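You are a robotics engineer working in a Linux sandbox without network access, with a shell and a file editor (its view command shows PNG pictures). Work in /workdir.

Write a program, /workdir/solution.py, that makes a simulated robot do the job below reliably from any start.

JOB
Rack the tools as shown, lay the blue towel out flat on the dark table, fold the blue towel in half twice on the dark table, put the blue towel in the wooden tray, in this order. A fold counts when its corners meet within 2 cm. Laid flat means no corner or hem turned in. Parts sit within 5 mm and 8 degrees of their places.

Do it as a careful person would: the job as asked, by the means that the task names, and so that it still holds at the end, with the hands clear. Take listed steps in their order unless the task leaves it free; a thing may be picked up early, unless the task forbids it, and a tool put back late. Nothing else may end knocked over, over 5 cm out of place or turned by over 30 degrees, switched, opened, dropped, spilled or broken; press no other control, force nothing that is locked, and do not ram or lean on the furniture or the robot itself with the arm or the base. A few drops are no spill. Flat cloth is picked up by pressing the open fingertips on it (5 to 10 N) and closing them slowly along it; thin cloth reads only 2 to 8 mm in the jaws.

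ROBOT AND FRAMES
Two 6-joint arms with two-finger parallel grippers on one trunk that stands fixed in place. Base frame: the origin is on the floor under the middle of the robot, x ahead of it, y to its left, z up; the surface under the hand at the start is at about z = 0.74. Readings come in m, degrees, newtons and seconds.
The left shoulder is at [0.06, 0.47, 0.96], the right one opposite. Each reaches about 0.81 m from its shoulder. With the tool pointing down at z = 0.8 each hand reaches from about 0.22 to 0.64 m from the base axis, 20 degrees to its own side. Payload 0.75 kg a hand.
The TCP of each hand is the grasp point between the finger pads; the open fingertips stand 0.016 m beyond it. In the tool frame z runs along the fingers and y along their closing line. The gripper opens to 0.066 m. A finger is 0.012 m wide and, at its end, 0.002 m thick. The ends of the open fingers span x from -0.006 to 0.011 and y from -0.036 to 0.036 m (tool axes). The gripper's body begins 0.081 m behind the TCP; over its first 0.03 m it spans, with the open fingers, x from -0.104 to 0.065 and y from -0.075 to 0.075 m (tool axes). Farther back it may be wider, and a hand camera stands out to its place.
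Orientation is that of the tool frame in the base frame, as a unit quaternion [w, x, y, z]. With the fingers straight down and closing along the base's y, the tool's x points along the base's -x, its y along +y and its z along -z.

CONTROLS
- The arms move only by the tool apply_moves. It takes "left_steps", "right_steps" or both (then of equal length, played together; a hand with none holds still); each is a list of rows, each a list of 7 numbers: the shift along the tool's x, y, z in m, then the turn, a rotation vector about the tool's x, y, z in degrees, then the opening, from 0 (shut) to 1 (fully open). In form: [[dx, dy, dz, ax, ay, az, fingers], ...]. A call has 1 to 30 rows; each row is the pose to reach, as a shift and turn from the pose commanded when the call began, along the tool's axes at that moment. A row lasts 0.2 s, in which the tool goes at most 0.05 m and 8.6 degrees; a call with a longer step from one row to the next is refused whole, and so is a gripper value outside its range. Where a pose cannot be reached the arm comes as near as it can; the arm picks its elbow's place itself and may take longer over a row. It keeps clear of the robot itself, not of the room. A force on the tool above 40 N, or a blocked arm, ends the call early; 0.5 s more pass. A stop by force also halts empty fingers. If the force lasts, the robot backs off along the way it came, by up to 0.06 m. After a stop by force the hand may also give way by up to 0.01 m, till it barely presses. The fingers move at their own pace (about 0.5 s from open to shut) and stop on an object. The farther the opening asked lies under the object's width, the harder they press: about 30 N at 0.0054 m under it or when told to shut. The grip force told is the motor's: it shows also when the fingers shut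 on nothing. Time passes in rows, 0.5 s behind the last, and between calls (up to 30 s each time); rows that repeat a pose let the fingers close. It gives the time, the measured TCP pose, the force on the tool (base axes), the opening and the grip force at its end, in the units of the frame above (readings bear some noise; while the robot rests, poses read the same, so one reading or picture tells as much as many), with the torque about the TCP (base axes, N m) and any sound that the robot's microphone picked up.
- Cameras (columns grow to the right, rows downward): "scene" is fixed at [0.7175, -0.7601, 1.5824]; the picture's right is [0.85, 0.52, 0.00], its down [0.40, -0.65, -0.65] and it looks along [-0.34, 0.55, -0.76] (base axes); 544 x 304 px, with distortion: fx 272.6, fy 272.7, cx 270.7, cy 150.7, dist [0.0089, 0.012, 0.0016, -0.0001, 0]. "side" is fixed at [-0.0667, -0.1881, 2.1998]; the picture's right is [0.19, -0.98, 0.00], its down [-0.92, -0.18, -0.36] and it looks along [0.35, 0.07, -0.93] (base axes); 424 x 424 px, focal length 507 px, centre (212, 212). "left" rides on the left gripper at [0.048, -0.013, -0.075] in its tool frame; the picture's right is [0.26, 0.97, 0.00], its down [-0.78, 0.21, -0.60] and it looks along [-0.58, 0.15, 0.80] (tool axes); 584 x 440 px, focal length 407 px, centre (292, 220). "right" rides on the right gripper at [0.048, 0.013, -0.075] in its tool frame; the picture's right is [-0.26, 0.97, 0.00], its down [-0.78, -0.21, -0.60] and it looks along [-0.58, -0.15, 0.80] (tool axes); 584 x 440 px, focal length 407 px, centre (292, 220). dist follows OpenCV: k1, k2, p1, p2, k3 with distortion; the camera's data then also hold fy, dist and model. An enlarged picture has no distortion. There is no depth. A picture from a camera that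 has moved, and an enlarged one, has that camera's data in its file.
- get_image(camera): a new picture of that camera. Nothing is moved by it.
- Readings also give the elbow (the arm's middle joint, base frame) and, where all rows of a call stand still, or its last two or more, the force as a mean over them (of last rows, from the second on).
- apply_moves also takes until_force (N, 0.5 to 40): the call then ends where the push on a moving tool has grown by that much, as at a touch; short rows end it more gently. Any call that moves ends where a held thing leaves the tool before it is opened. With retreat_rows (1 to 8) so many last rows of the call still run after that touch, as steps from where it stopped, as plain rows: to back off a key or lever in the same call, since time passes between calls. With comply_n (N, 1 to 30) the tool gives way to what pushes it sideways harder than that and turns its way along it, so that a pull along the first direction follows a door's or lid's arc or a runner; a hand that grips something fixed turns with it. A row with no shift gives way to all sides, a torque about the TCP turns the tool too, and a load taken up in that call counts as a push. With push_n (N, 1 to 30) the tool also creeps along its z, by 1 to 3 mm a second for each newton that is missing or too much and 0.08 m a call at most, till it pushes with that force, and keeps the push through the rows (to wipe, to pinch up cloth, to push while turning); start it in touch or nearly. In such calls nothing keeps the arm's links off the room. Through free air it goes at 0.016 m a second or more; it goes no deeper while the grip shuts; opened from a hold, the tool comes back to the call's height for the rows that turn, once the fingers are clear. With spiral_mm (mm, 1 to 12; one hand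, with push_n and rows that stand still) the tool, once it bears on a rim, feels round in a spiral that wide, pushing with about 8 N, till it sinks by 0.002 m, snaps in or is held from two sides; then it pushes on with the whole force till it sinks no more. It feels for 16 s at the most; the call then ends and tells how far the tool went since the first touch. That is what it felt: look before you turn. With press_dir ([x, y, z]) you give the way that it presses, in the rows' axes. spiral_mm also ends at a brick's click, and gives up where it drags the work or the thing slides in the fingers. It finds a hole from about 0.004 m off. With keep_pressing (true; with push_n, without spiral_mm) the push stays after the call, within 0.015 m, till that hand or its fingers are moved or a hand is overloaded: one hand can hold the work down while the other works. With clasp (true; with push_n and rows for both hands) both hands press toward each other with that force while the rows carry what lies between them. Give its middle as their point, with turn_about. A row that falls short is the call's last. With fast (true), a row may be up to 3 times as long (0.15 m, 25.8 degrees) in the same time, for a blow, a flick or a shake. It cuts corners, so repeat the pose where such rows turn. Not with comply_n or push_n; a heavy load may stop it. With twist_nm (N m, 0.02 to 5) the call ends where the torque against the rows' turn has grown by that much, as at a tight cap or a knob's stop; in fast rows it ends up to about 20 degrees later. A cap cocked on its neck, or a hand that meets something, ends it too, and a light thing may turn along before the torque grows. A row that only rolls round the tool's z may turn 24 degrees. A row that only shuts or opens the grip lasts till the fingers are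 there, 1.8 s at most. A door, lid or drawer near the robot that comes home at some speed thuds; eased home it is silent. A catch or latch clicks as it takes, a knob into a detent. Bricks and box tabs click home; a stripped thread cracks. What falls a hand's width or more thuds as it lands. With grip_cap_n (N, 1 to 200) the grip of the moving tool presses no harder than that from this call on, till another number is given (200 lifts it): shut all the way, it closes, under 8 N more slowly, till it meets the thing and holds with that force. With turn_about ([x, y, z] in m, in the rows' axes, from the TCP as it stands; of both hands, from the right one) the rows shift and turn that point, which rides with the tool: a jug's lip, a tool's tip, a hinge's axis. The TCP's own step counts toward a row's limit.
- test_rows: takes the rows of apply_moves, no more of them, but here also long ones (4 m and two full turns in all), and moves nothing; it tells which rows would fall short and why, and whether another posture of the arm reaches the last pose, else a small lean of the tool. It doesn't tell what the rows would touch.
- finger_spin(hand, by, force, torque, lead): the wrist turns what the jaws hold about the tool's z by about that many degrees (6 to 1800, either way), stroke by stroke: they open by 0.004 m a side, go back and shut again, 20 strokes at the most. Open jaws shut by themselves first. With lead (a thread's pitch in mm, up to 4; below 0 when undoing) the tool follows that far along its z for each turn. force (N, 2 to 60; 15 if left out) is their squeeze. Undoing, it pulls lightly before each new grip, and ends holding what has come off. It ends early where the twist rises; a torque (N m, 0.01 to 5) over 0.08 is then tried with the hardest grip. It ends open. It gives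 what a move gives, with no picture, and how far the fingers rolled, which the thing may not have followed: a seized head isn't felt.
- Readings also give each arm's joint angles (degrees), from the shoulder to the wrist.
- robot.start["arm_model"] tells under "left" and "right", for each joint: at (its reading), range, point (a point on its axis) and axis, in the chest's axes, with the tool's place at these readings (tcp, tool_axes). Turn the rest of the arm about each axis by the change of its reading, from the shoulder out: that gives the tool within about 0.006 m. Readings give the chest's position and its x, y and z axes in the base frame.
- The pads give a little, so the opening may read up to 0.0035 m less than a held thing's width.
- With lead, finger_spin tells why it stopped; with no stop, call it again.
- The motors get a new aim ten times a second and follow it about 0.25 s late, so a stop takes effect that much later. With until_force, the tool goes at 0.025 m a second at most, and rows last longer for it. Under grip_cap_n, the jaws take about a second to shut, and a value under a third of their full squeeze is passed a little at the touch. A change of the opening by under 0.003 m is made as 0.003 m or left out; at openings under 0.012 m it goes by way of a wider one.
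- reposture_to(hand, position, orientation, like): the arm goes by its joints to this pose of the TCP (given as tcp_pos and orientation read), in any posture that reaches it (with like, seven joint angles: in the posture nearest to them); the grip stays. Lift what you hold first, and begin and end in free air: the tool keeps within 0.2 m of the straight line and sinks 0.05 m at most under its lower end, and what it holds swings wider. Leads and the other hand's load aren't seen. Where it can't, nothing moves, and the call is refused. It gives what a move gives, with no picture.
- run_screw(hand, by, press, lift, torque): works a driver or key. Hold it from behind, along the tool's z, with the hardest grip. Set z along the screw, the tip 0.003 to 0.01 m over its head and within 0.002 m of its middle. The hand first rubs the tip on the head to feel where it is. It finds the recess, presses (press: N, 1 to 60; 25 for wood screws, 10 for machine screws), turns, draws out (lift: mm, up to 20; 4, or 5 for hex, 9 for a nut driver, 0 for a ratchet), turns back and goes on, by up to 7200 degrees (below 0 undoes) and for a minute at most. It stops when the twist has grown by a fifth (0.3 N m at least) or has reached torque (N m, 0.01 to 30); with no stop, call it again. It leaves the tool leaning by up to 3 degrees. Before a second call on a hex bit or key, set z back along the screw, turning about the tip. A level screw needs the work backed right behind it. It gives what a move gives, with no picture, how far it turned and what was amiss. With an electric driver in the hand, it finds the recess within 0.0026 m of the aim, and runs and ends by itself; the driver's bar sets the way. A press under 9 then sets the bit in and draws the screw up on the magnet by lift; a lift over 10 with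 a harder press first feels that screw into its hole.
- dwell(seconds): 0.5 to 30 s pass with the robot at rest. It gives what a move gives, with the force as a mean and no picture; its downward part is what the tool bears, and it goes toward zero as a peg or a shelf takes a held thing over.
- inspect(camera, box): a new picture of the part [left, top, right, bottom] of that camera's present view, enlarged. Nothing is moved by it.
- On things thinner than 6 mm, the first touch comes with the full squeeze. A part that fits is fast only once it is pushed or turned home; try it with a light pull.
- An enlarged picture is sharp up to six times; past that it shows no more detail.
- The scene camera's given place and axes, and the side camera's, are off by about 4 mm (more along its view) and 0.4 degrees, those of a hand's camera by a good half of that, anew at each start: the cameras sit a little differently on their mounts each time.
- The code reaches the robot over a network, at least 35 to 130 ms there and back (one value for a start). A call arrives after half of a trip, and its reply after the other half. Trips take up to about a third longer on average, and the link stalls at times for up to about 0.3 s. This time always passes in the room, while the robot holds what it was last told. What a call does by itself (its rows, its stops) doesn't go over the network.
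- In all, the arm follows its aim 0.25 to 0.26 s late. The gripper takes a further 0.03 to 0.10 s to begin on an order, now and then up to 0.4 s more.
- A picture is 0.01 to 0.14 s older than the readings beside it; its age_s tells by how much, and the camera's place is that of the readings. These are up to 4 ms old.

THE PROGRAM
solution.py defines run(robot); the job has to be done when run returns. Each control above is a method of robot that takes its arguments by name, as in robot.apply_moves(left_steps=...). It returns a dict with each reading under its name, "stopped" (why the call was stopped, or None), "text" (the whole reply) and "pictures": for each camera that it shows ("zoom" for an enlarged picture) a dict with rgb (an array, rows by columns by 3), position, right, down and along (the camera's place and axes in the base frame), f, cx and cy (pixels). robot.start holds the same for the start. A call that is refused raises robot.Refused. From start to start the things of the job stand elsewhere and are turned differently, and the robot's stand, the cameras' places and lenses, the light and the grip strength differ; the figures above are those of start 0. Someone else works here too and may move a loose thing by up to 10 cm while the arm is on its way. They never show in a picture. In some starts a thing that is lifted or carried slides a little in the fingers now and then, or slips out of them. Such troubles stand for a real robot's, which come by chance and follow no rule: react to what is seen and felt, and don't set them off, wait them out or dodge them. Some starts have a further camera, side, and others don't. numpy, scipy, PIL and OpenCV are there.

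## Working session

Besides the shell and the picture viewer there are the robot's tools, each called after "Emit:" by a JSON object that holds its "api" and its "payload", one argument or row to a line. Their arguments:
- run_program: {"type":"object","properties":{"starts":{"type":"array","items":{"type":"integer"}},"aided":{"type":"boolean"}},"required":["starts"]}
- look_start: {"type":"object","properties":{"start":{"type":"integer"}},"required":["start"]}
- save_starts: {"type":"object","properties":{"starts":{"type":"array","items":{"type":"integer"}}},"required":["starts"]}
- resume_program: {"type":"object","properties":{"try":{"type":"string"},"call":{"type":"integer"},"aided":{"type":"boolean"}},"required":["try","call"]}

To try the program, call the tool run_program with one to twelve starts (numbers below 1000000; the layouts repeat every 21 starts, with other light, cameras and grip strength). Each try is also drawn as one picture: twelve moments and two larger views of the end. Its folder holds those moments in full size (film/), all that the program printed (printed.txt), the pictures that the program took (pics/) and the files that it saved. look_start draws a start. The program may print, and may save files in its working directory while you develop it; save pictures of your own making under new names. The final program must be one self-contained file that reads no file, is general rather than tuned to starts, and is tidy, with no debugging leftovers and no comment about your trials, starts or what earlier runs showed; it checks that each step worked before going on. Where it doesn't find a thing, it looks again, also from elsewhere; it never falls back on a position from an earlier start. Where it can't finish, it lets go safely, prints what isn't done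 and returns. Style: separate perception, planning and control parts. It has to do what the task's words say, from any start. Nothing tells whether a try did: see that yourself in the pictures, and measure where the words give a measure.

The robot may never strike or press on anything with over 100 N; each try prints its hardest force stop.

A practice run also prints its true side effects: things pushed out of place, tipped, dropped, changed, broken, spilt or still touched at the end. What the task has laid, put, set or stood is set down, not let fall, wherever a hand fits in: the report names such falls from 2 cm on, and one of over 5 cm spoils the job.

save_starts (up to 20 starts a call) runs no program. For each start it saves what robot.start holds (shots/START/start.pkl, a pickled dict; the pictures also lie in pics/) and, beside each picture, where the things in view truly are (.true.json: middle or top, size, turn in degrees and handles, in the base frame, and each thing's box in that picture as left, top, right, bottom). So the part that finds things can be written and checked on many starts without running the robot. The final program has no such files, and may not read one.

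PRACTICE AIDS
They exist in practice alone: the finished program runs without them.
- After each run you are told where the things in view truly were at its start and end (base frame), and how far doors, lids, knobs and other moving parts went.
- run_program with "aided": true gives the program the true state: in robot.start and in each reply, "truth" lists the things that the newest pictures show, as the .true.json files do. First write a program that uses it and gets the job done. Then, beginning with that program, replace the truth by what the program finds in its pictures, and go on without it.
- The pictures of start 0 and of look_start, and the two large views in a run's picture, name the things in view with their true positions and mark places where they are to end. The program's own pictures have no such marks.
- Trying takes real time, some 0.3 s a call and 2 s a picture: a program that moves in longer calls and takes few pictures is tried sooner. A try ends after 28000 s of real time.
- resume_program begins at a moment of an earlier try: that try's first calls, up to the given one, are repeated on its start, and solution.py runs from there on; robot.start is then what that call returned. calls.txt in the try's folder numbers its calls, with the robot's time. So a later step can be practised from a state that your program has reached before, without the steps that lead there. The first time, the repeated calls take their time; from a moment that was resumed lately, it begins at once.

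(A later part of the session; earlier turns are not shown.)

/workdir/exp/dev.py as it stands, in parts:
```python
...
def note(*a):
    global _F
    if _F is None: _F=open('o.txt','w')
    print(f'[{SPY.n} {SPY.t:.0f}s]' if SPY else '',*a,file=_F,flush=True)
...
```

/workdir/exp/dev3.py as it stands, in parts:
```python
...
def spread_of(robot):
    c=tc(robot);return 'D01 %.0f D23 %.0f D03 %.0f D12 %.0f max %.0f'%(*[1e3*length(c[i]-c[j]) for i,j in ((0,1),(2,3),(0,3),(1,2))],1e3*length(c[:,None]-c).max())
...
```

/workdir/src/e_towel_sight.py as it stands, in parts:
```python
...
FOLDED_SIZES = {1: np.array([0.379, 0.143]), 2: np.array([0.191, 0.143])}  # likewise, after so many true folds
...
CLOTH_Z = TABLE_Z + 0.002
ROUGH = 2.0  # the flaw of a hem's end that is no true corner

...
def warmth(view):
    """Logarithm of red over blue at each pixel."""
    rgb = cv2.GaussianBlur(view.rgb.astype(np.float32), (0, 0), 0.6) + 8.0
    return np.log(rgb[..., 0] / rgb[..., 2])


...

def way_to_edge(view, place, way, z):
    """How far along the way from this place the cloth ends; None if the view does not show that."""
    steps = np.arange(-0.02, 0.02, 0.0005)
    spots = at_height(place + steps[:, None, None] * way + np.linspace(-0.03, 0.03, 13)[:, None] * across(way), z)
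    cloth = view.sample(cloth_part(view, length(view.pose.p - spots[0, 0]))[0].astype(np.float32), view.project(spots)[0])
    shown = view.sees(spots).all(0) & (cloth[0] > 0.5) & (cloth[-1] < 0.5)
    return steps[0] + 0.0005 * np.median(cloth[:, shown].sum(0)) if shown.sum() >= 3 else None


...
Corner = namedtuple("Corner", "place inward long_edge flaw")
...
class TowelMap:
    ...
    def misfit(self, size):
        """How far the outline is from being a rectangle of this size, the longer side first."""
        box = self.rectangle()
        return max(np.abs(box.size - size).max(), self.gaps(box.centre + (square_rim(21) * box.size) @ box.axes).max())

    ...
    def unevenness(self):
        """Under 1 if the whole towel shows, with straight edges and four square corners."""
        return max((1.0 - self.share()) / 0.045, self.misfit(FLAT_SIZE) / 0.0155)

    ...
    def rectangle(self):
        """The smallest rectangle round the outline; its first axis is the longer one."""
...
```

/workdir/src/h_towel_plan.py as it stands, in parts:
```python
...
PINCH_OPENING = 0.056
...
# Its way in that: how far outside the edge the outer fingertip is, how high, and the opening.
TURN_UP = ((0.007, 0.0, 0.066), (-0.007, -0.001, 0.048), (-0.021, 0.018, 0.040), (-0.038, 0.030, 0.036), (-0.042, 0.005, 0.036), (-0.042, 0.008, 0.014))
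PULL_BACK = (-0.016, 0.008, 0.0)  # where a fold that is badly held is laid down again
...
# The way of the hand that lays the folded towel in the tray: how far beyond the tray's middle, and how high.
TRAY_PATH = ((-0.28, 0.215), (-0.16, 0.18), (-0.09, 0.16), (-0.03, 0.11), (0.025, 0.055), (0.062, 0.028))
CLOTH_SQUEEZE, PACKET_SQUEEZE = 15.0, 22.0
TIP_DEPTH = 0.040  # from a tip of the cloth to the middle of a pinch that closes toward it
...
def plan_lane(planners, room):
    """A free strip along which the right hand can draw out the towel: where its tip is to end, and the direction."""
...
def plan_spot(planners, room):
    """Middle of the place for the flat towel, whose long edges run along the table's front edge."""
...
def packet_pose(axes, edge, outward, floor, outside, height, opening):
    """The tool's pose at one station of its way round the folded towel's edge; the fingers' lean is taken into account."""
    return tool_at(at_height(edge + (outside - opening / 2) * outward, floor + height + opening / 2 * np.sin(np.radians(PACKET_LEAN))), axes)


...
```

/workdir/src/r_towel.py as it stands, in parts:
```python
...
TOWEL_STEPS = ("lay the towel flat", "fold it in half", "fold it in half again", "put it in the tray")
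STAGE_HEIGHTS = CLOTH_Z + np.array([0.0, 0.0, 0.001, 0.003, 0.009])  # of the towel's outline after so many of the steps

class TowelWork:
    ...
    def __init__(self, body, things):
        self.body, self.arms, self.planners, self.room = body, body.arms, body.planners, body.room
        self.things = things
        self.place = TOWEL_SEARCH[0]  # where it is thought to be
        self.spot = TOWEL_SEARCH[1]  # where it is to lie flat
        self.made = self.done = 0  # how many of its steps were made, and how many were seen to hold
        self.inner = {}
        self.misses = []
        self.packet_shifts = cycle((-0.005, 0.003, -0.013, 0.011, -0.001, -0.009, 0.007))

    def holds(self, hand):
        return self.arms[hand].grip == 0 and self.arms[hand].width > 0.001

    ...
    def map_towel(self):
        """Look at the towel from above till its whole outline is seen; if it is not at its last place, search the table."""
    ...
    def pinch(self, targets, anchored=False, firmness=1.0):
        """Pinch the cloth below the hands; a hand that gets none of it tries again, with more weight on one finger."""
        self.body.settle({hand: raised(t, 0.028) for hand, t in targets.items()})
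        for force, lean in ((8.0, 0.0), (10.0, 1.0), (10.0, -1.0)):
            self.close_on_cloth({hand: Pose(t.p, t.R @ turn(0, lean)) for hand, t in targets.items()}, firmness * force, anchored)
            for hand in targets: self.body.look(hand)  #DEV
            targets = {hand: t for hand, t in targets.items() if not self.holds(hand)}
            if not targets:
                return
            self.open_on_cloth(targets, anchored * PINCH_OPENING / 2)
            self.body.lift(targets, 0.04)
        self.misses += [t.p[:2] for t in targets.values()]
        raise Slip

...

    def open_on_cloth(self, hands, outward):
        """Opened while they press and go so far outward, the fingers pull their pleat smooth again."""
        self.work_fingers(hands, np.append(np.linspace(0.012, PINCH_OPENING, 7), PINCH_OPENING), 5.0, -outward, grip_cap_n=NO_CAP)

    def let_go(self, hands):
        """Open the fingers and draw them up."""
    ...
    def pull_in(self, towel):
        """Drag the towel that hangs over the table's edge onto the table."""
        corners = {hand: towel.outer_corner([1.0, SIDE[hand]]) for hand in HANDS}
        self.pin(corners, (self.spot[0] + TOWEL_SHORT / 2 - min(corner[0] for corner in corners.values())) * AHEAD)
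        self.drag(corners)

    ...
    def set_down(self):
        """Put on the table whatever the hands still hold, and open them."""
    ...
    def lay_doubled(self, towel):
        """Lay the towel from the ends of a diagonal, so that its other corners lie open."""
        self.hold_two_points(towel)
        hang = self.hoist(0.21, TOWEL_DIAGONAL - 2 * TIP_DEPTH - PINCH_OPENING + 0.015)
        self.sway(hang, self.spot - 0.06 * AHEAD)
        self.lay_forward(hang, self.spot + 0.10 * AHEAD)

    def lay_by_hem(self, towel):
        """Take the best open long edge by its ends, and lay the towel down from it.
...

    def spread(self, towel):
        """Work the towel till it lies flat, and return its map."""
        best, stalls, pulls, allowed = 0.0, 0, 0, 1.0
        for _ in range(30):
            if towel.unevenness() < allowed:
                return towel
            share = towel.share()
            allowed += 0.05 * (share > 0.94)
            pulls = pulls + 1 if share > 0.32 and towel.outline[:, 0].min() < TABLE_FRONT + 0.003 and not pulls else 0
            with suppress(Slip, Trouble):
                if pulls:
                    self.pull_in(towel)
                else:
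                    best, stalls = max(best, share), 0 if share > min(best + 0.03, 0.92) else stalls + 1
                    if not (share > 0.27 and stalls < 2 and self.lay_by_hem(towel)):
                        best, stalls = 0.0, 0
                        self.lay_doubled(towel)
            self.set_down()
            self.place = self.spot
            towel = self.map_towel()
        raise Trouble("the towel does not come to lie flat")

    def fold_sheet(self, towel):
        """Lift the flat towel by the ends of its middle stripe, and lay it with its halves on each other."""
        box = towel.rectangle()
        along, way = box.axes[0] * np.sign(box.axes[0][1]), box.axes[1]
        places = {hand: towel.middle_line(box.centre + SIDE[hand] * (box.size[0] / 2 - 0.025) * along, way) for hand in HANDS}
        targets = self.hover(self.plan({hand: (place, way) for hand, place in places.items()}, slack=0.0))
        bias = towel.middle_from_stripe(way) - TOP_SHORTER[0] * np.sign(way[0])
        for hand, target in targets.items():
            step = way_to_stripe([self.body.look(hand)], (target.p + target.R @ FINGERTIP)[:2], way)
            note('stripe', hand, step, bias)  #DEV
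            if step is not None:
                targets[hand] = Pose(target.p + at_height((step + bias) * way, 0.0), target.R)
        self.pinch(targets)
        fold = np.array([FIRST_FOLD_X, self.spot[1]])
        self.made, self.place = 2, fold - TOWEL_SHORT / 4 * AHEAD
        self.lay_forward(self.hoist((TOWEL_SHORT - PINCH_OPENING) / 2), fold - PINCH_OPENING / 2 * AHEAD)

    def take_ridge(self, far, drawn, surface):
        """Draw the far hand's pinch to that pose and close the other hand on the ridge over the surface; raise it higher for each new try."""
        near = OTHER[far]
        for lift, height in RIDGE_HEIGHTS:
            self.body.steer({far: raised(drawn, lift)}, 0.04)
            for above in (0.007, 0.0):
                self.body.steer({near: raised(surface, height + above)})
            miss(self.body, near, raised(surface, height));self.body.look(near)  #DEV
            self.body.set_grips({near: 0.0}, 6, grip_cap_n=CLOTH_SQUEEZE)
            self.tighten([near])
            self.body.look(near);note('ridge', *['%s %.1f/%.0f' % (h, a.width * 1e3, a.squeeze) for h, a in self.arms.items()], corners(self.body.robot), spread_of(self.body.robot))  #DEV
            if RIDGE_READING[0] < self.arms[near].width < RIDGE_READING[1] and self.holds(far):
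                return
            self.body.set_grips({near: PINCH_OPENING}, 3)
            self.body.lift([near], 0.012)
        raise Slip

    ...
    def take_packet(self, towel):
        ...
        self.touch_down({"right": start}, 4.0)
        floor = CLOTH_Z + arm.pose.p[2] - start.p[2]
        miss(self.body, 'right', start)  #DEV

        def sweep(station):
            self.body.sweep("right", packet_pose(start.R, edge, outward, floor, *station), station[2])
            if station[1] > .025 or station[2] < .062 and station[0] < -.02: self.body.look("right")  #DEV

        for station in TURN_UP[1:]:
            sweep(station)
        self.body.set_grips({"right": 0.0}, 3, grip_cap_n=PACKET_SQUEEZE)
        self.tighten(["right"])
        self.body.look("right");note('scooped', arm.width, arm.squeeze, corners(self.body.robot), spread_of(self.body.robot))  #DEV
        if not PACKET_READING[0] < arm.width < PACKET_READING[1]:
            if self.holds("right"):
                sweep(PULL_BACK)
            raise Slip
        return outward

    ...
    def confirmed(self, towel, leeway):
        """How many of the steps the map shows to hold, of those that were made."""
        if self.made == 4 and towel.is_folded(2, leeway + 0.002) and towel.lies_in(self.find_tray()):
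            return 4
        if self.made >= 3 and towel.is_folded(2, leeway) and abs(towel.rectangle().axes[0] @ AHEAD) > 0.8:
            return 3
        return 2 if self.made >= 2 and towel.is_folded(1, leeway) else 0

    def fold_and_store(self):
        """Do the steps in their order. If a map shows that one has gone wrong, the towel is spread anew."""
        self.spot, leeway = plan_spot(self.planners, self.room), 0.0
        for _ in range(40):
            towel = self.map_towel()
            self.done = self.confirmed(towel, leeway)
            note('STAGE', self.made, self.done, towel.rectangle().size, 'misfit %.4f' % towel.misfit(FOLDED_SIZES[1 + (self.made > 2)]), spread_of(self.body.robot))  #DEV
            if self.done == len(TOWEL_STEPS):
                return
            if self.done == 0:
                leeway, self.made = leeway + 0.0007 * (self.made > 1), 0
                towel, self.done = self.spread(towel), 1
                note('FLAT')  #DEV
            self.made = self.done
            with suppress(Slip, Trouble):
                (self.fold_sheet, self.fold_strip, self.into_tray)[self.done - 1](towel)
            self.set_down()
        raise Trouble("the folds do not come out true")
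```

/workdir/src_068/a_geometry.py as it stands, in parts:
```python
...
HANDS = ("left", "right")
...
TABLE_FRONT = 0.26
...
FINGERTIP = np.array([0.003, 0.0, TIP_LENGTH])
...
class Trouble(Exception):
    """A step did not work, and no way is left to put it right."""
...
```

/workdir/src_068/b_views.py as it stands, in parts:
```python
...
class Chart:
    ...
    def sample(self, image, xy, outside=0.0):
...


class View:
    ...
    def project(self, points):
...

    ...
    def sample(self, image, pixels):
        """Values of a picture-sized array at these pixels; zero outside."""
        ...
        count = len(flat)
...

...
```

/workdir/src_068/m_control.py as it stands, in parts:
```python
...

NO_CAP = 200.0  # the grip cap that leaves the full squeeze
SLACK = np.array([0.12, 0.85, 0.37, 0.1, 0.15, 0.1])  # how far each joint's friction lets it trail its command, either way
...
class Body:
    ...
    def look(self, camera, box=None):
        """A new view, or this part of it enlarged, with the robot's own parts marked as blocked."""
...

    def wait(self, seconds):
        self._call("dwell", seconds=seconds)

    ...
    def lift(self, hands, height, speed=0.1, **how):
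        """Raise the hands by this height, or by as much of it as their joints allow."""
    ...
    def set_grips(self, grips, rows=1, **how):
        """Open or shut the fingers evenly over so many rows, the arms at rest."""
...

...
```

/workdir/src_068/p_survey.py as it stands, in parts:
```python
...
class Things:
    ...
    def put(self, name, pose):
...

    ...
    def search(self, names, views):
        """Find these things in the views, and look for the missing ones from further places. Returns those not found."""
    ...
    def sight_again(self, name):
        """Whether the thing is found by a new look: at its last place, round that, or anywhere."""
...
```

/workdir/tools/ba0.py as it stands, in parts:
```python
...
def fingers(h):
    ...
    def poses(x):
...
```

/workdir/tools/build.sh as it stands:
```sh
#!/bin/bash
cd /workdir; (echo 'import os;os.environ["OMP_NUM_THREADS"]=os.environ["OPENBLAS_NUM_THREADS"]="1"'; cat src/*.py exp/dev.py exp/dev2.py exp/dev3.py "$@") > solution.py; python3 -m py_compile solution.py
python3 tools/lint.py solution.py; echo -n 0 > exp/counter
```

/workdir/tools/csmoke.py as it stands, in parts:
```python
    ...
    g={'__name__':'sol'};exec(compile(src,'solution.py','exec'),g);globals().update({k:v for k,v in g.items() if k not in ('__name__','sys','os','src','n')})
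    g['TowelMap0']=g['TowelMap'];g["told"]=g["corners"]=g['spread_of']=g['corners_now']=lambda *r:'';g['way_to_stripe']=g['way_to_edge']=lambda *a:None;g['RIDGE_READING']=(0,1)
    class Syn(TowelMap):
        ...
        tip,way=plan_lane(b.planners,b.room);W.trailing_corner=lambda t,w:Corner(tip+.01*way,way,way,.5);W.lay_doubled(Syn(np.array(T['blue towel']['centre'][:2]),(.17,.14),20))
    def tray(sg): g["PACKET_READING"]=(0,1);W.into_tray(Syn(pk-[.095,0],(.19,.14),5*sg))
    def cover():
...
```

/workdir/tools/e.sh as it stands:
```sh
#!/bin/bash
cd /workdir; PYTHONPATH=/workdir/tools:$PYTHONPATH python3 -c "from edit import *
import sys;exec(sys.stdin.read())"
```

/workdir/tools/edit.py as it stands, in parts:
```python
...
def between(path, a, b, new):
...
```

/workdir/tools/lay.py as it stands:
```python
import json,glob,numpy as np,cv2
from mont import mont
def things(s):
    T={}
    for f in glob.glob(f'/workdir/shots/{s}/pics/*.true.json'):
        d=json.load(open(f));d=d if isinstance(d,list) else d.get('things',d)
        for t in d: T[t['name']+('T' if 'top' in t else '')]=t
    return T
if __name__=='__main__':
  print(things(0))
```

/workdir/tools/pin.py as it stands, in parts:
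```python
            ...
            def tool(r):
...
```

```bash
cd /workdir; grep -h -A8 "scooped" runs/068_start1{02,08,11}/o.txt runs/067_start98/o.txt | grep " tray \|scooped" | grep -v est-true | cut -c1-170; grep -n "TRAY_PATH =" src_068/h_towel_plan.py; grep -n -i -A6 '"tray"' src/c_things.py | cut -c1-220 | head -24; grep -n "TRAY" src/c_things.py | cut -c1-200
```

```text
[530 739s] scooped 0.0075 13.2 [298   6 745] [287  -1 746] [289  -1 743] [295   2 741] open 0.24 D01 13 D23 7 D03 6 D12 4 max 13
[534 747s] tray 0.0022 [ 446 -103  759] [ 439 -114  747] [ 455 -112  747] [ 457 -125  759] open 0.07 D01 18 D23 18 D03 25 D12 16 max 25
[537 753s] tray [ 459 -249  755] [ 451 -245  753] [ 459 -246  749] [ 456 -253  747] open 0.25 D01 9 D23 8 D03 9 D12 9 max 11
[546 766s] again tray 1.26
[467 640s] scooped 0.0058 16.9 [ 295 -111  741] [375 -53 741] [ 294 -114  744] [ 295 -109  743] open 0.22 D01 99 D23 5 D03 3 D12 101 max 101
[471 648s] tray 0.005 [316 -18 767] [323 -40 776] [311  -2 773] [320 -13 771] open 0.07 D01 25 D23 14 D03 8 D12 40 max 40
[474 654s] tray [ 305 -179  747] [ 308 -205  747] [ 303 -181  750] [ 306 -182  749] open 0.23 D01 26 D23 3 D03 4 D12 25 max 26
[481 665s] again tray 1.11
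[661 1001s] scooped 0.0042 25.9 [ 296 -159  747] [ 293 -155  746] [ 297 -156  745] [ 303 -154  741] open 0.22 D01 5 D23 7 D03 10 D12 4 max 11
[665 1009s] tray 0.0042 [331 -53 777] [339 -53 771] [338 -65 770] [347 -69 770] open 0.06 D01 10 D23 10 D03 24 D12 12 max 24
[668 1015s] tray [ 329 -225  770] [ 329 -225  768] [ 326 -225  767] [ 339 -233  758] open 0.22 D01 2 D23 18 D03 18 D12 3 max 18
[679 1032s] again tray 0.97
[75 348s] scooped 0.0049 22.5 [302 -81 745] [305 -75 743] [303 -78 741] [313 -83 741] open 0.22 D01 7 D23 11 D03 12 D12 4 max 12
[79 356s] tray 0.0049 [279  10 786] [297  16 781] [293   2 776] [291  -3 783] open 0.06 D01 20 D23 9 D03 18 D12 15 max 20
[82 362s] tray [ 276 -160  752] [ 280 -163  750] [ 276 -162  748] [ 277 -165  747] open 0.22 D01 5 D23 3 D03 7 D12 5 max 7
[93 377s] again tray 1.03
14:TRAY_PATH = ((-0.25, 0.21), (-0.20, 0.165), (-0.12, 0.09), (-0.05, 0.05), (0.058, 0.028))
112:    "tray": Shape(np.vstack([frame((0.125, 0.100), 0.030, 0.008), frame((0.119, 0.094), 0.030, 0.008)]),
113-                  [wall for s in (-1, 1) for wall in ((0.122 * s, 0.0, 0.003, 0.100, 0.0, 0.030), (0.0, 0.097 * s, 0.125, 0.003, 0.0, 0.030))],
114-                  yaws=(0.0, 180.0)),
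115-}
116-
117-
95:TRAY_INSIDE = np.array([0.238, 0.188])
```

```bash
cd /workdir; python - <<'EOF'
import re,glob,numpy as np,itertools
def C(l): return np.array([[int(x) for x in m.split()] for m in re.findall(r'\[ *(-?\d+ +-?\d+ +\d+)\]',l)][:4])
rows=[]
for f in sorted(glob.glob('runs/06[89]_*/o.txt')):
    seen=0
    for l in open(f):
        if ' MAP ' in l:
            m=re.search(r'share ([\d.]+) misfit [\d.]+ un ([\d.]+)',l);u=float(m.group(2))
            if u<1.35 and not(f[5:8]+f[14:17]=='069111' and seen):
                c=C(l);seen=1;d=[np.linalg.norm(c[i]-c[j]) for i,j in ((0,1),(2,3),(1,2),(3,0),(0,2),(1,3))]
                n=[370,370,271,271] if d[0]>320 else [271,271,370,370]
                rows.append((u,f[5:8],f[14:17],m.group(1),np.round(np.array(d)-(n+[459,459])).astype(int),c[:,2]-741,c[:,0].min(),re.findall(r'float64\(([\d.]+)\)',l),l.split()[-1]))
for r in sorted(rows,key=lambda r:r[0])[8:]: print(*r)
EOF
```

```text
0.54 068 111 0.982 [ 1 -2  5 -2  4 -3] [0 6 5 8] 271 ['0.5', '0.2', '0.3', '0.3'] 1.0
0.54 069 109 0.976 [ 2 -5 -2  3  3 -4] [ 2  2  0 11] 251 ['0.9', '0.3', '0.5', '0.3'] 1.0
0.62 068 103 0.976 [ 3  0  1  1  5 -3] [0 8 0 0] 265 ['0.8', '0.4', '0.4', '0.5'] 0.99
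0.67 068 108 0.986 [ 4 -4  3 -2  1 -1] [1 0 0 6] 256 ['1.0', '0.4', '0.3'] 1.0
0.68 068 102 0.988 [-2 -3  3  2  7 -6] [ 0 15  0 13] 273 ['0.4', '0.3', '0.7'] 1.0
0.7 068 104 0.994 [-4 -6 -1 -3 -2 -8] [ 0  6  0 12] 284 ['0.5', '0.4', '0.4', '0.5'] 1.0
0.71 068 109 0.986 [-2  4  2  3  5 -1] [0 3 6 2] 265 ['0.2', '0.3', '0.3', '0.5'] 1.0
0.72 068 104 0.997 [-3 -4 -2  1 -1 -4] [0 7 0 3] 272 ['0.3', '0.5', '0.5', '0.4'] 1.0
0.72 068 105 0.986 [-4  1 -4  6  4 -5] [ 0 12  0  4] 268 ['0.3', '0.3', '0.4', '0.9'] 1.0
0.74 068 102 0.975 [ -6  -6  -4  -1   2 -15] [ 0 19  0 12] 268 ['0.7', '0.4', '0.5'] 0.99
0.74 068 106 0.984 [-3  2  2  2  3 -1] [0 2 0 0] 255 ['0.5', '0.3', '0.4', '0.9'] 1.0
0.81 069 110 0.978 [-3 -3 -1 -1  3 -8] [0 0 4 0] 269 ['0.3', '0.3', '0.3', '1.2'] 0.99
0.82 068 111 0.976 [ 0 -1  0  2 -1  2] [4 0 4 0] 269 ['0.3', '0.3', '0.4', '0.4'] 0.99
0.82 069 111 0.963 [ 0  0 -2  5 -1  3] [3 2 0 0] 267 ['0.4', '0.3', '0.4', '0.4'] 0.98
0.89 069 102 0.974 [ 1  1 -3 -8  0 -9] [0 0 0 0] 275 ['0.4', '0.2', '0.4', '0.6'] 0.97
0.97 068 105 0.986 [-1  3  2  0  5 -3] [0 1 0 0] 269 ['0.3', '0.2', '0.4', '1.6'] 1.0
1.09 068 105 0.980 [-5  1 -1  4  1 -2] [0 0 0 0] 273 ['0.3', '0.3', '0.4', '2.0', '3.6'] 1.0
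1.1 068 103 0.960 [  3 -20   5   3  -4   0] [0 3 0 0] 275 ['0.3', '2.0', '0.4', '0.6'] 0.98
1.14 068 110 0.978 [ -2 -17   0 -11  -2 -18] [2 6 0 0] 276 ['0.4', '0.4', '0.4', '1.9', '1.8'] 1.0
1.16 068 103 0.961 [  3 -24  -2   3 -10  -3] [ 0 13  3  0] 257 ['0.4', '0.3', '0.4', '1.5'] 0.98
1.26 068 107 0.978 [ -1 -16   2 -12   3 -22] [0 5 0 0] 264 ['0.2', '0.4', '0.7', '1.7', '2.0'] 1.0
```

```bash
cd /workdir; cp -r src src_069; tools/e.sh <<'EOF'
H='src/h_towel_plan.py';R='src/r_towel.py';E='src/e_towel_sight.py';M='src/m_control.py'
between(H,'TURN_UP = ','RIDGE_READING','''TURN_UP = ((0.007, 0.0, 0.066), (-0.007, -0.001, 0.048), (-0.021, 0.018, 0.040), (-0.032, 0.028, 0.040), (-0.027, 0.003, 0.048), (-0.034, 0.006, 0.014))
PACKET_READING = (0.00275, 0.0095)  # of jaws that hold all layers of the folded towel by their faces
''')
sub(H,'TRAY_PATH = ((-0.28, 0.215),','TRAY_PATH = ((-0.32, 0.225),')
sub(H,'CLOTH_SQUEEZE, PACKET_SQUEEZE = 15.0, 22.0','CLOTH_SQUEEZE, PACKET_SQUEEZE = 15.0, 20.0')
sub(R,'''        if not PACKET_READING[0] < arm.width < PACKET_READING[1]:
            if self.holds("right"):
                sweep(PULL_BACK)
            raise Slip
''','''        if not PACKET_READING[0] < arm.width < PACKET_READING[1]:
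            raise Slip
''')
between(R,'''
        def sweep(station):''','''        self.body.set_grips({"right": 0.0}, 3, grip_cap_n=PACKET''','''        for station in TURN_UP[1:]:
            self.body.sweep("right", packet_pose(start.R, edge, outward, floor, *station), station[2])
            if station[0] < -.025: self.body.look("right")  #DEV
''')
sub(E,'''def way_to_edge(''','''def stripe_gap(view):
    """How far apart the stripes lie either side of the shut fingers. They are drawn together if the pleat has rolled over."""
    aside = np.arange(0.004, 0.042, 0.0005)
    side, ahead, out = np.meshgrid((-1.0, 1.0), (0.0075, 0.0135), aside, indexing="ij")
    spots = view.tool.p + (FINGERTIP + np.stack([ahead, side * out, 0.0 * out], -1)) @ view.tool.R.T
    profile = view.sample(warmth(view), view.project(spots)[0])
    narrow, wide = (ndimage.gaussian_filter1d(profile, sigma, mode="nearest") for sigma in (3.0, 14.0))
    return aside[np.argmax(narrow - wide, -1)].sum(0).min()


def way_to_edge(''')
sub(E,'ROUGH = 2.0 ','LEAST_STRIPE_GAP = 0.0442  # beside a sound pinch on the middle stripe\nROUGH = 2.0 ')
sub(R,'''            self.open_on_cloth(targets, anchored * PINCH_OPENING / 2)
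            self.body.lift(targets, 0.04)
''','''            self.undo_pinch(targets, anchored * PINCH_OPENING / 2)
''')
sub(R,'''    def open_on_cloth(self, hands, outward):''','''    def undo_pinch(self, hands, outward=0.0):''')
sub(R,'''5.0, -outward, grip_cap_n=NO_CAP)
''','''5.0, -outward, grip_cap_n=NO_CAP)
        self.body.lift(hands, 0.04)
''')
sub(R,'''        self.pinch(targets)
        fold = np''','''        self.pinch(targets)
        gaps = [stripe_gap(self.body.look(hand)) for hand in HANDS]
        note('gaps', gaps)  #DEV
        if min(gaps) < LEAST_STRIPE_GAP - 0.004 * self.rolled_pleats:
            self.rolled_pleats += 0.5
            self.undo_pinch(targets)
            raise Slip
        fold = np''')
sub(R,'''        self.misses = []
''','''        self.misses = []  # places where a pinch got no cloth
        self.rolled_pleats = 0
''')
sub(R,'LEAST_STRIPE_GAP - 0.004 * self.rolled_pleats','LEAST_STRIPE_GAP - 0.002 * self.rolled_pleats')
sub(R,'self.rolled_pleats += 0.5','self.rolled_pleats += 1')
between(R,'    def spread(self, towel):','    def fold_sheet','''    def choose_spot(self):
        """Choose the place for the flat towel, by where the tray stands now."""
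        last = self.things.poses.get("tray")
        if not self.things.sight_again("tray") and last:
            self.things.put("tray", last)
        self.spot = plan_spot(self.planners, self.room)
        note('spot', self.spot)  #DEV

    def spread(self, towel, anew):
        """Work the towel till it lies flat, or once at least if it is to be laid anew, and return its map."""
        best, stalls, pulled, allowed = 0.0, 0.0, False, 1.0
        while anew or towel.unevenness() > allowed:
            self.body.check_time()
            share, anew = towel.share(), False
            allowed += 0.025 * (share > 0.94)
            pulled = not pulled and share > 0.32 and towel.outline[:, 0].min() < TABLE_FRONT + 0.003
            with suppress(Slip, Trouble):
                if pulled:
                    self.pull_in(towel)
                else:
                    best, stalls = max(best, share), 0.0 if share > best + 0.03 else stalls + (0.4 if share > 0.92 else 1.0)
                    if stalls >= 2:
                        self.choose_spot()
                    if not (share > 0.27 and stalls < 2 and self.lay_by_hem(towel)):
                        best, stalls = 0.0, 0.0
                        self.lay_doubled(towel)
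            self.set_down()
            self.place = self.spot
            towel = self.map_towel()
        return towel

''')
between(R,'    def fold_and_store(self):','        raise Trouble("the folds do not','''    def fold_and_store(self):
        """Do the steps in their order. If a map shows that one has gone wrong, or one fails time after time, the towel is spread anew."""
        self.choose_spot()
        leeway, failures = 0.0, 0
        while True:
            towel = self.map_towel()
            self.done, stuck = self.confirmed(towel, leeway), failures >= STEP_TRIES[self.done]
            note('STAGE', self.made, self.done, towel.rectangle().size, 'misfit %.4f' % towel.misfit(FOLDED_SIZES[1 + (self.made > 2)]), spread_of(self.body.robot))  #DEV
            if self.done == len(TOWEL_STEPS):
                return
            self.body.check_time()
            if stuck:
                self.choose_spot()
            if stuck or self.done == 0:
                leeway, failures = leeway + 0.0007 * (self.made > 1), failures * (self.made < 2 and not stuck)
                self.made = self.done = 0
                towel, self.done = self.spread(towel, stuck), 1
                note('FLAT')  #DEV
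            self.made = self.done
            try:
                (self.fold_sheet, self.fold_strip, self.into_tray)[self.done - 1](towel)
                failures = 0
            except (Slip, Trouble):
                failures += 1
            self.set_down()
''')
sub(R,'''        raise Trouble("the folds do not come out true")
''','')
sub(R,'STAGE_HEIGHTS = ','STEP_TRIES = (1, 3, 3, 7)  # how often the step after so many others may fail before the towel is spread anew\nSTAGE_HEIGHTS = ')
sub(M,'''    def wait(self, seconds):''','''    def check_time(self):
        if self.reply["t"] > TIME_LIMIT:
            raise Trouble("the work has taken too long")

    def wait(self, seconds):''')
sub(M,'NO_CAP = 200.0 ','TIME_LIMIT = 2000.0  # no new attempt is begun after so many seconds\nNO_CAP = 200.0 ')
EOF
grep -n "open_on_cloth" src/*.py; sed -n '/def pull_in/,/self.drag/p' src/r_towel.py; cat src/q_rack.py
```

```text
    def pull_in(self, towel):
        """Drag the towel that hangs over the table's edge onto the table."""
        corners = {hand: towel.outer_corner([1.0, SIDE[hand]]) for hand in HANDS}
        self.pin(corners, (self.spot[0] + TOWEL_SHORT / 2 - min(corner[0] for corner in corners.values())) * AHEAD)
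        self.drag(corners)
# ======================================================================================
# Control: racking the tools
# ======================================================================================

# Shifts from a seat's estimated place at which a part is tried, one after the other.
SEAT_SEARCH = 0.0025 * direction(np.arange(6) * 144.0)


class Hold:
    """A part in a hand. Its pose in the tool frame follows the changes that the hand's pictures show."""

    def __init__(self, name, move, held, origin, view):
        self.name, self.hand, self.spin, self.held, self.origin = name, move.hand, move.spin, held, origin
        self.shape, self.pivot = SHAPES[name], PARTS[name].pivot
        self.seen = align_held(self.shape, held, self.pivot, view, 0.0015)

    def update(self, view):
        before = self.seen.pose
        unmoved = fit_of(self.shape, within(view.tool, before), [view])
        starts = [(0.0, 0.001)] + [(drop, 0.003) for drop in (0.0, 0.007, 0.014, 0.021) if unmoved < 0.75 * self.seen.fit]
        found = max((align_held(self.shape, Pose(before.p - drop * view.tool.R[2], before.R), self.pivot, view, slide) for drop, slide in starts),
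                    key=lambda found: found.fit)
        self.log = '%.2f %.2f %.2f' % (self.seen.fit, unmoved, found.fit)  #DEV
        if found.fit > max(unmoved + 0.12, 0.7 * self.seen.fit):
            R = found.pose.R @ before.R.T
            self.held, self.seen = within(Pose(found.pose.p - R @ before.p, R), self.held), found


class Racking:
    """Brings the parts to their seats one by one."""

    def __init__(self, body, things):
        self.body, self.arms, self.planners = body, body.arms, body.planners
        self.things, self.poses = things, things.poses
        self.racked = []
        self.rests = {}
        self.hold = self.watch_box = None

    def note_rests(self):
        """Each hand is to wait where it is now while the other one works."""
        self.rests = {hand: arm.command for hand, arm in self.arms.items()}

    def check_grip(self, hand, name):
        if not 0.55 * PARTS[name].width < self.arms[hand].width < PARTS[name].width + 0.006:
            raise Slip

    def hover(self, hand, tool, opening):
        self.body.travel({hand: self.body.models[hand].inverse(tool)}, hold=2, grips={hand: opening}, gap=0.02,
                         opening=max(opening, self.arms[hand].width))

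    def rise(self, hand, height):
        """Go plumb up, as far as the joints allow of this height."""
        arm = self.arms[hand]
        ease = arm.model.ease(arm.model.straight(arm.joints, raised(arm.pose, height)))
        self.body.steer({hand: raised(arm.pose, height * np.cumprod(ease[1:] > min(ease[0], 0.0) - 1.0).mean())})

    def sight(self, name, view, shift):
        """Note the standing thing's place afresh from this view."""
        found = align_standing(SHAPES[name], self.poses[name], [view], shift)
        note('sight', name, round(found.fit, 2), (found.pose.p - self.poses[name].p) * 1e3)  #DEV
        if found.fit < LEAST_FIT[name]:
            raise Slip
        self.things.put(name, found.pose)

    def look_past(self, hold, update=True):
        """A view from the hand, with its part marked as blocking it; first see how that lies in the fingers now."""
        self.check_grip(hold.hand, hold.name)
        view = self.body.look(hold.hand)
        if update and PARTS[hold.name].free_axis == 2:
            was = hold.held  #DEV
            hold.update(view)
            now = hold.held; note('held', hold.log, *(() if now is was else (((now.p + now.R @ hold.pivot - was.p - was.R @ hold.pivot) * 1e3).round(1), to_rotvec(now.R @ was.R.T).round(1), told(self.body, hold.name, within(view.tool, now)))))  #DEV
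        self.planners[hold.hand].load = load_of(hold.name, hold.held)
        view.hide(outline_of(hold.shape, within(view.tool, hold.held)), 3)
        return view

    def pick(self, name, move):
        """Take the part from where it stands, and lift it."""
        hand, part, arm = move.hand, PARTS[name], self.arms[move.hand]

        def grasp():
            return tool_for(name, self.poses[name], move.held, move.spin)

        self.hover(hand, raised(grasp(), HOVER + 0.01), opening_for(name, PICK_SPARE))
        self.sight(name, self.body.look(hand), 0.004)
        entry = TIP_LENGTH - (move.held.p + move.held.R @ part.pivot)[2] + SHAPES[name].height - part.pivot[2] + 0.002
        self.body.steer({hand: raised(grasp(), entry + 0.016)})
        self.sight(name, self.body.look(hand), 0.002)
        self.body.home_in(hand, raised(grasp(), entry), (arm.width - part.width) / 4)
        if self.body.sink(hand, grasp(), 4.5)[0] > 0.004:
            self.rise(hand, HOVER)
            raise Slip
        self.body.set_grips({hand: part.width + 0.002}, grip_cap_n=NO_CAP)
        self.body.set_grips({hand: 0.0})
        self.check_grip(hand, name)
        held = relative(arm.pose, self.poses[name])
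        hold = self.hold = Hold(name, move, Pose(held.p - [0.0, (held.p + held.R @ part.pivot)[1], 0.0], held.R), self.poses[name], self.body.look(hand))
        note('gripped %.4f fit %.2f' % (arm.width, hold.seen.fit), ((hold.seen.pose.p + hold.seen.pose.R @ part.pivot - hold.held.p - hold.held.R @ part.pivot) * 1e3).round(1), told(self.body, name, within(arm.pose, hold.held)))  #DEV
        self.things.forget(name)
        if name == "spoon":
            self.body.room.solids.setdefault("spoon rest", [Solid(hold.origin.p, TABLE_Z + REST_TOP, (0.05, 0.016), bearing(hold.origin.R[:, 0]))])
        self.rise(hand, HOVER)
        self.look_past(hold)

    def move_stand(self, pose):
        """Note a new place of the stand, with what is in it."""
        before = self.poses["stand"]
        for name in ["stand"] + self.racked:
            self.things.put(name, within(pose, relative(before, self.poses[name])))

    def follow_stand(self, view):
        """Note the stand's place afresh if the view shows it clearly. Returns False if it is plainly not there."""
        for name in self.racked:
            view.hide(outline_of(SHAPES[name], self.poses[name]), 3)
        shown = view.sees(outline_of(SHAPES["stand"], self.poses["stand"])).sum()
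        found = align_standing(SHAPES["stand"], self.poses["stand"], [view], 0.0012)
        note('stand %.2f %d' % (found.fit, shown), ((found.pose.p - self.poses['stand'].p) * 1e3).round(1), told(self.body, 'stand', found.pose))  #DEV
        if found.fit > 0.6 and shown > 15:
            self.move_stand(found.pose)
        return found.fit > 0.3 or shown < 60

    def find_stand(self):
        """Look for the stand round its last place."""
        group = {name: self.poses[name] for name in ["stand"] + self.racked}
        for name in self.racked:
            self.things.forget(name)
        found = self.things.relocate("stand", group["stand"].p, 0.16 * bool(self.racked)) and self.poses["stand"]
        self.poses.update(group)
        self.move_stand(found or group["stand"])

    def side_view(self, name):
        """An enlarged view of the part's seat from the idle hand; None if that cannot see it."""
        hand, rim = OTHER[self.hold.hand], raised(seat_of(name, self.poses), PARTS[name].depth).p
        if self.watch_box is None:
            view = self.things.view_of(rim, 0.26, 55.0, hands=[hand], subject=below(name) + ("stand",))
            if view is None:
                return None
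            self.watch_box = view.box_round(rim + 0.01 * UP, 0.06)
        view = self.body.look(hand, self.watch_box)
        for other in set(self.racked) - set(below(name)):
            if length((self.poses[other].p - view.pose.p)[:2]) < length((rim - view.pose.p)[:2]):
                view.hide(outline_of(SHAPES[other], self.poses[other]), 3)
        return view

    def back_off(self, hold, on_rim):
        """Lift a part that does not go in. Returns whether it was seen how far off it stood, and its hold put right by that."""
        name, arm, part = hold.name, self.arms[hold.hand], PARTS[hold.name]
        tool, touching = arm.pose, on_rim and part.free_axis == 2 and self.side_view(name)
        seat = seat_of(name, self.poses)
        self.rise(hold.hand, seat.p[2] + part.depth + 0.033 - within(tool, hold.held).p[2])
        self.look_past(hold)
        if not touching:
            return False
        clear = self.side_view(name)
        clear.hide(outline_of(hold.shape, within(arm.pose, hold.held)), 6)
        support = align_end(SHAPES[part.support], self.poses[part.support], clear, top=True)
        skew = seat_of(name, {part.support: support.pose}).p - seat.p
        expected = within(tool, hold.held)
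        hide_edges_of(touching, clear)
        foot = align_end(hold.shape, Pose(at_height(expected.p + skew, seat.p[2] + part.depth), expected.R), touching, top=False)
        note('SIDE %.2f %.2f' % (support.fit, foot.fit), 'skew', (skew * 1e3).round(1), 'off', ((foot.pose.p - skew - seat.p) * 1e3).round(1), 'was', ((expected.p - seat.p) * 1e3).round(1))  #DEV
        if min(support.fit, foot.fit) < 0.28:
            return False
        hold.held = relative(tool, Pose(foot.pose.p - skew, expected.R))
        return True

    def insert(self, hold):
        """Bring the held part over its seat, and down into it. Returns whether it has gone home."""
        name, hand, part = hold.name, hold.hand, PARTS[hold.name]

        def home(shift=(0.0, 0.0)):
            seat = seat_of(name, self.poses)
            return tool_for(name, Pose(seat.p + at_height(shift, 0.0), seat.R), hold.held, spin)

        for _ in range(3):
            spin = placing_spin(self.planners[hand], name, seat_of(name, self.poses), hold.held)[0]
            self.hover(hand, raised(home(), part.depth + 0.033), 0.0)
            if self.follow_stand(self.look_past(hold)):
                break
            self.find_stand()
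        self.body.steer({hand: raised(home(), part.depth + 0.018)})
        self.follow_stand(self.look_past(hold, update=False))
        seen, self.watch_box = True, None
        for count, shift in enumerate(SEAT_SEARCH):
            shift = shift * (0.3 if seen else 1.0) * (count > seen)
            self.body.home_in(hand, raised(home(shift), part.depth), 0.0008)
            self.check_grip(hand, name)
            self.body.look(hand); note('above', offset(self.body, name))  #DEV
            left, click = self.body.sink(hand, home(shift), 4.0 + 3.0 * count * part.clicks + 2.0 * (part.free_axis != 2), 0.01)
            if part.clicks and not click and left < 0.6 * part.depth:
                left, click = self.body.sink(hand, home(shift), min(18.0 + 5.0 * count, 28.0), 0.008)
            self.body.look(hand); note('in %.1f' % (left * 1e3), click, offset(self.body, name))  #DEV
            if click or (not part.clicks and left < 0.45 * min(part.depth, 0.011)):
                return True
            seen = self.back_off(hold, abs(left - part.depth) < 0.005)
        return False

    def put_back(self, hold):
        """Stand the held part where it was taken from."""
        tool = tool_for(hold.name, hold.origin, hold.held, hold.spin)
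        self.stand_back(OTHER[hold.hand])
        self.hover(hold.hand, raised(tool, HOVER), 0.0)
        self.body.steer({hold.hand: raised(tool, 0.008)})
        self.body.sink(hold.hand, tool, 3.0, 0.02)
        self.body.set_grips({hold.hand: PARTS[hold.name].width + 0.003}, 4)
        self.let_go(hold)
        self.things.put(hold.name, hold.origin)

    def free_hand(self):
        """If a part is still in the fingers, put it back."""
        if self.hold is not None and self.arms[self.hold.hand].width > 0.3 * PARTS[self.hold.name].width:
            self.put_back(self.hold)
        elif self.hold is not None:
            self.planners[self.hold.hand].load, self.hold = np.zeros((0, 4)), None

    def stand_back(self, hand):
        if np.abs(self.arms[hand].command - self.rests[hand]).max() > 2.0:
            self.body.travel({hand: self.rests[hand]})

    def let_go(self, hold):
        self.planners[hold.hand].load, self.hold = np.zeros((0, 4)), None
        self.body.set_grips({hold.hand: opening_for(hold.name, 0.005)})
        self.rise(hold.hand, HOVER + 0.01)

    def is_seated(self, name, hand):
        """Whether the part shows at its seat, from where the hand is or else from a better place."""
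        self.things.put(name, seat_of(name, self.poses))
        self.racked.append(name)
        for pitch in (None, 10.0, 25.0)[PARTS[name].free_axis != 2:]:
            view = self.body.look(hand) if pitch is None else self.things.view_of(self.poses[name].p, 0.24, pitch)
            if view is None:
                continue
            shown = Slice(SHAPES[name], TABLE_Z + STAND_TOP - self.poses[name].p[2], 1.0)
            found = align_standing(shown, self.poses[name], [view], 0.002)
            if pitch is not None:
                self.follow_stand(view)
            off = found.pose.p - seat_of(name, self.poses).p
            note('check %.2f' % found.fit, (off @ self.poses['stand'].R * 1e3).round(1), told(self.body, name, found.pose), 'SEAT', seated(self.body, name))  #DEV
            if found.fit > 0.8 * LEAST_FIT[name] and length(off) < 0.006:
                self.things.put(name, found.pose)
                return True
        self.racked.remove(name)
        return False

    def try_move(self, name, move):
        """Whether the part is in its seat after this move."""
        note('== RACK', name, move.hand, move.spin, round(move.cost, 1), 'tilt %.0f' % np.degrees(np.arccos(-move.held.R[2, 2])))  #DEV
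        try:
            self.stand_back(OTHER[move.hand])
            self.pick(name, move)
            if self.insert(self.hold):
                self.let_go(self.hold)
                return self.is_seated(name, move.hand)
        except (Slip, Trouble):
            note('SLIP', traceback.format_exc().split('\n')[-5].strip(), self.arms[move.hand].width, self.body.robot.truth.get(NAMES[name]))  #DEV
            if self.hold is None and self.arms[move.hand].grip == 0:
                self.body.set_grips({move.hand: MAX_OPENING})
                self.rise(move.hand, HOVER)
        self.free_hand()
        return False

    def rack(self, name):
        """Bring the part to its seat."""
        for _ in range(5):
            if name not in self.poses and self.things.search([name], []):
                raise Trouble("the %s is not found" % name)
            move = plan_move(self.planners, name, self.poses[name], seat_of(name, self.poses))
            if move and self.try_move(name, move):
                return
            self.things.relocate(name, self.poses[name].p if name in self.poses else self.arms[move.hand].pose.p)
        raise Trouble("the %s cannot be brought to its place" % name)
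```

```bash
cd /workdir; tools/e.sh <<'EOF'
S='tools/csmoke.py'
sub(S,"g['RIDGE_READING']=(0,1)","g['RIDGE_READING']=(0,1);g['stripe_gap']=lambda v:1")
sub(S,"    def tray(sg):","""    def intray():
        tip,way=plan_lane(b.planners,b.room);W.trailing_corner=lambda t,w:Corner(tip+.01*way,way,way,.5);t=T['wooden tray'];W.lay_doubled(Syn(np.array(t['centre'][:2]),(.21,.16),t['yaw']))
    def tray(sg):""")
sub(S,"('t+',","('intray',intray),('t+',")
EOF
cat exp/j1.py; tools/build.sh exp/j1.py; cd tools; ONLY="f1 intray t+ t-" timeout 500 python csmoke.py 2>&1 | cut -c1-200
```

```text
TMAX=1250
def main(robot):
    job=Job(robot)
    job.look_round()
    for name in PARTS:
        try: job.racking.rack(name)
        except Trouble as e:
            note('FAIL',name,e);job.clear_hands()
            if name in STACK: break
    job.body.look('scene');note('RACKED', *[seated(job.body, n) for n in PARTS])
    job.towel.fold_and_store();note('DONE')
    job.clear_hands();print(job.undone())
0 [ 0.415 -0.09 ] crowd 0.00 [ 0.48 -0.08] f1 31 gap 65 intray 69 gap 138 t+ 39 gap 273 t- 36 gap 277 []
1 [ 0.415 -0.055] crowd 1.38 [ 0.48 -0.08] f1 31 gap 70 intray 69 gap 106 t+ 39 gap 235 t- 36 gap 235 []
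2 [ 0.415 -0.09 ] crowd 0.00 [ 0.48 -0.08] f1 31 gap 65 intray 69 gap 128 t+ 39 gap 273 t- 36 gap 277 []
3 [0.415 0.055] crowd 0.19 [ 0.48 -0.03] f1 32 gap 69 intray 70 gap 106 t+ 40 gap 147 t- 36 gap 147 []
4 [0.415 0.06 ] crowd 0.00 [ 0.48 -0.03] f1 31 gap 65 intray 67 gap 107 t+ 37 gap 150 t- 36 gap 150 []
5 [ 0.415 -0.03 ] crowd 0.00 [ 0.48 -0.08] f1 31 gap 69 intray 69 gap 106 t+ 39 gap 253 t- 36 gap 253 []
6 [0.415 0.05 ] crowd 0.00 [ 0.48 -0.06] f1 31 gap 70 intray 70 gap 123 t+ 39 gap 186 t- 36 gap 186 []
7 [ 0.405 -0.055] crowd 0.00 [ 0.48 -0.08] f1 32 gap 71 intray 69 gap 106 t+ 39 gap 270 t- 36 gap 270 []
8 [0.415 0.015] crowd 0.00 [ 0.48 -0.08] f1 31 gap 69 intray 69 gap 127 t+ 39 gap 208 t- 36 gap 208 []
9 [ 0.415 -0.115] crowd 0.00 [ 0.48 -0.08] f1 32 gap 71 intray 69 gap 117 t+ 39 gap 273 t- 36 gap 277 []
10 [0.415 0.005] crowd 0.00 [ 0.48 -0.08] f1 31 gap 71 intray 72 gap 106 t+ 39 gap 221 t- 36 gap 221 []
11 [ 0.415 -0.11 ] crowd 0.15 [ 0.48 -0.08] f1 32 gap 70 intray 70 gap 117 t+ 39 gap 273 t- 36 gap 277 []
12 [ 0.41 -0.02] crowd 0.00 [ 0.48 -0.08] f1 31 gap 69 intray 69 gap 106 t+ 39 gap 273 t- 36 gap 277 []
13 [ 0.405 -0.115] crowd 0.08 [ 0.48 -0.08] f1 32 gap 66 intray 69 gap 166 t+ 37 gap 273 t- 36 gap 277 []
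14 [0.405 0.105] crowd 0.00 [0.48 0.  ] f1 31 gap 65 intray 69 gap 96 t+ 40 gap 135 t- 37 gap 136 []
15 [0.415 0.005] crowd 0.00 [ 0.48 -0.08] f1 31 gap 71 intray 69 gap 98 t+ 39 gap 200 t- 36 gap 200 []
16 [ 0.415 -0.095] crowd 0.00 [ 0.48 -0.08] f1 32 gap 65 intray 68 gap 166 t+ 37 gap 273 t- 36 gap 277 []
17 [ 0.415 -0.005] crowd 0.00 [ 0.48 -0.08] f1 31 gap 69 intray 69 gap 106 t+ 39 gap 231 t- 36 gap 231 []
18 [ 0.415 -0.01 ] crowd 0.00 [ 0.48 -0.08] f1 31 gap 71 intray 68 gap 139 t+ 36 gap 232 t- 36 gap 232 []
19 [ 0.415 -0.075] crowd 0.00 [ 0.48 -0.08] f1 32 gap 65 intray 68 gap 138 t+ 39 gap 273 t- 36 gap 277 []
20 [0.415 0.01 ] crowd 0.00 [ 0.48 -0.08] f1 31 gap 69 intray 69 gap 106 t+ 39 gap 246 t- 36 gap 246 []
```

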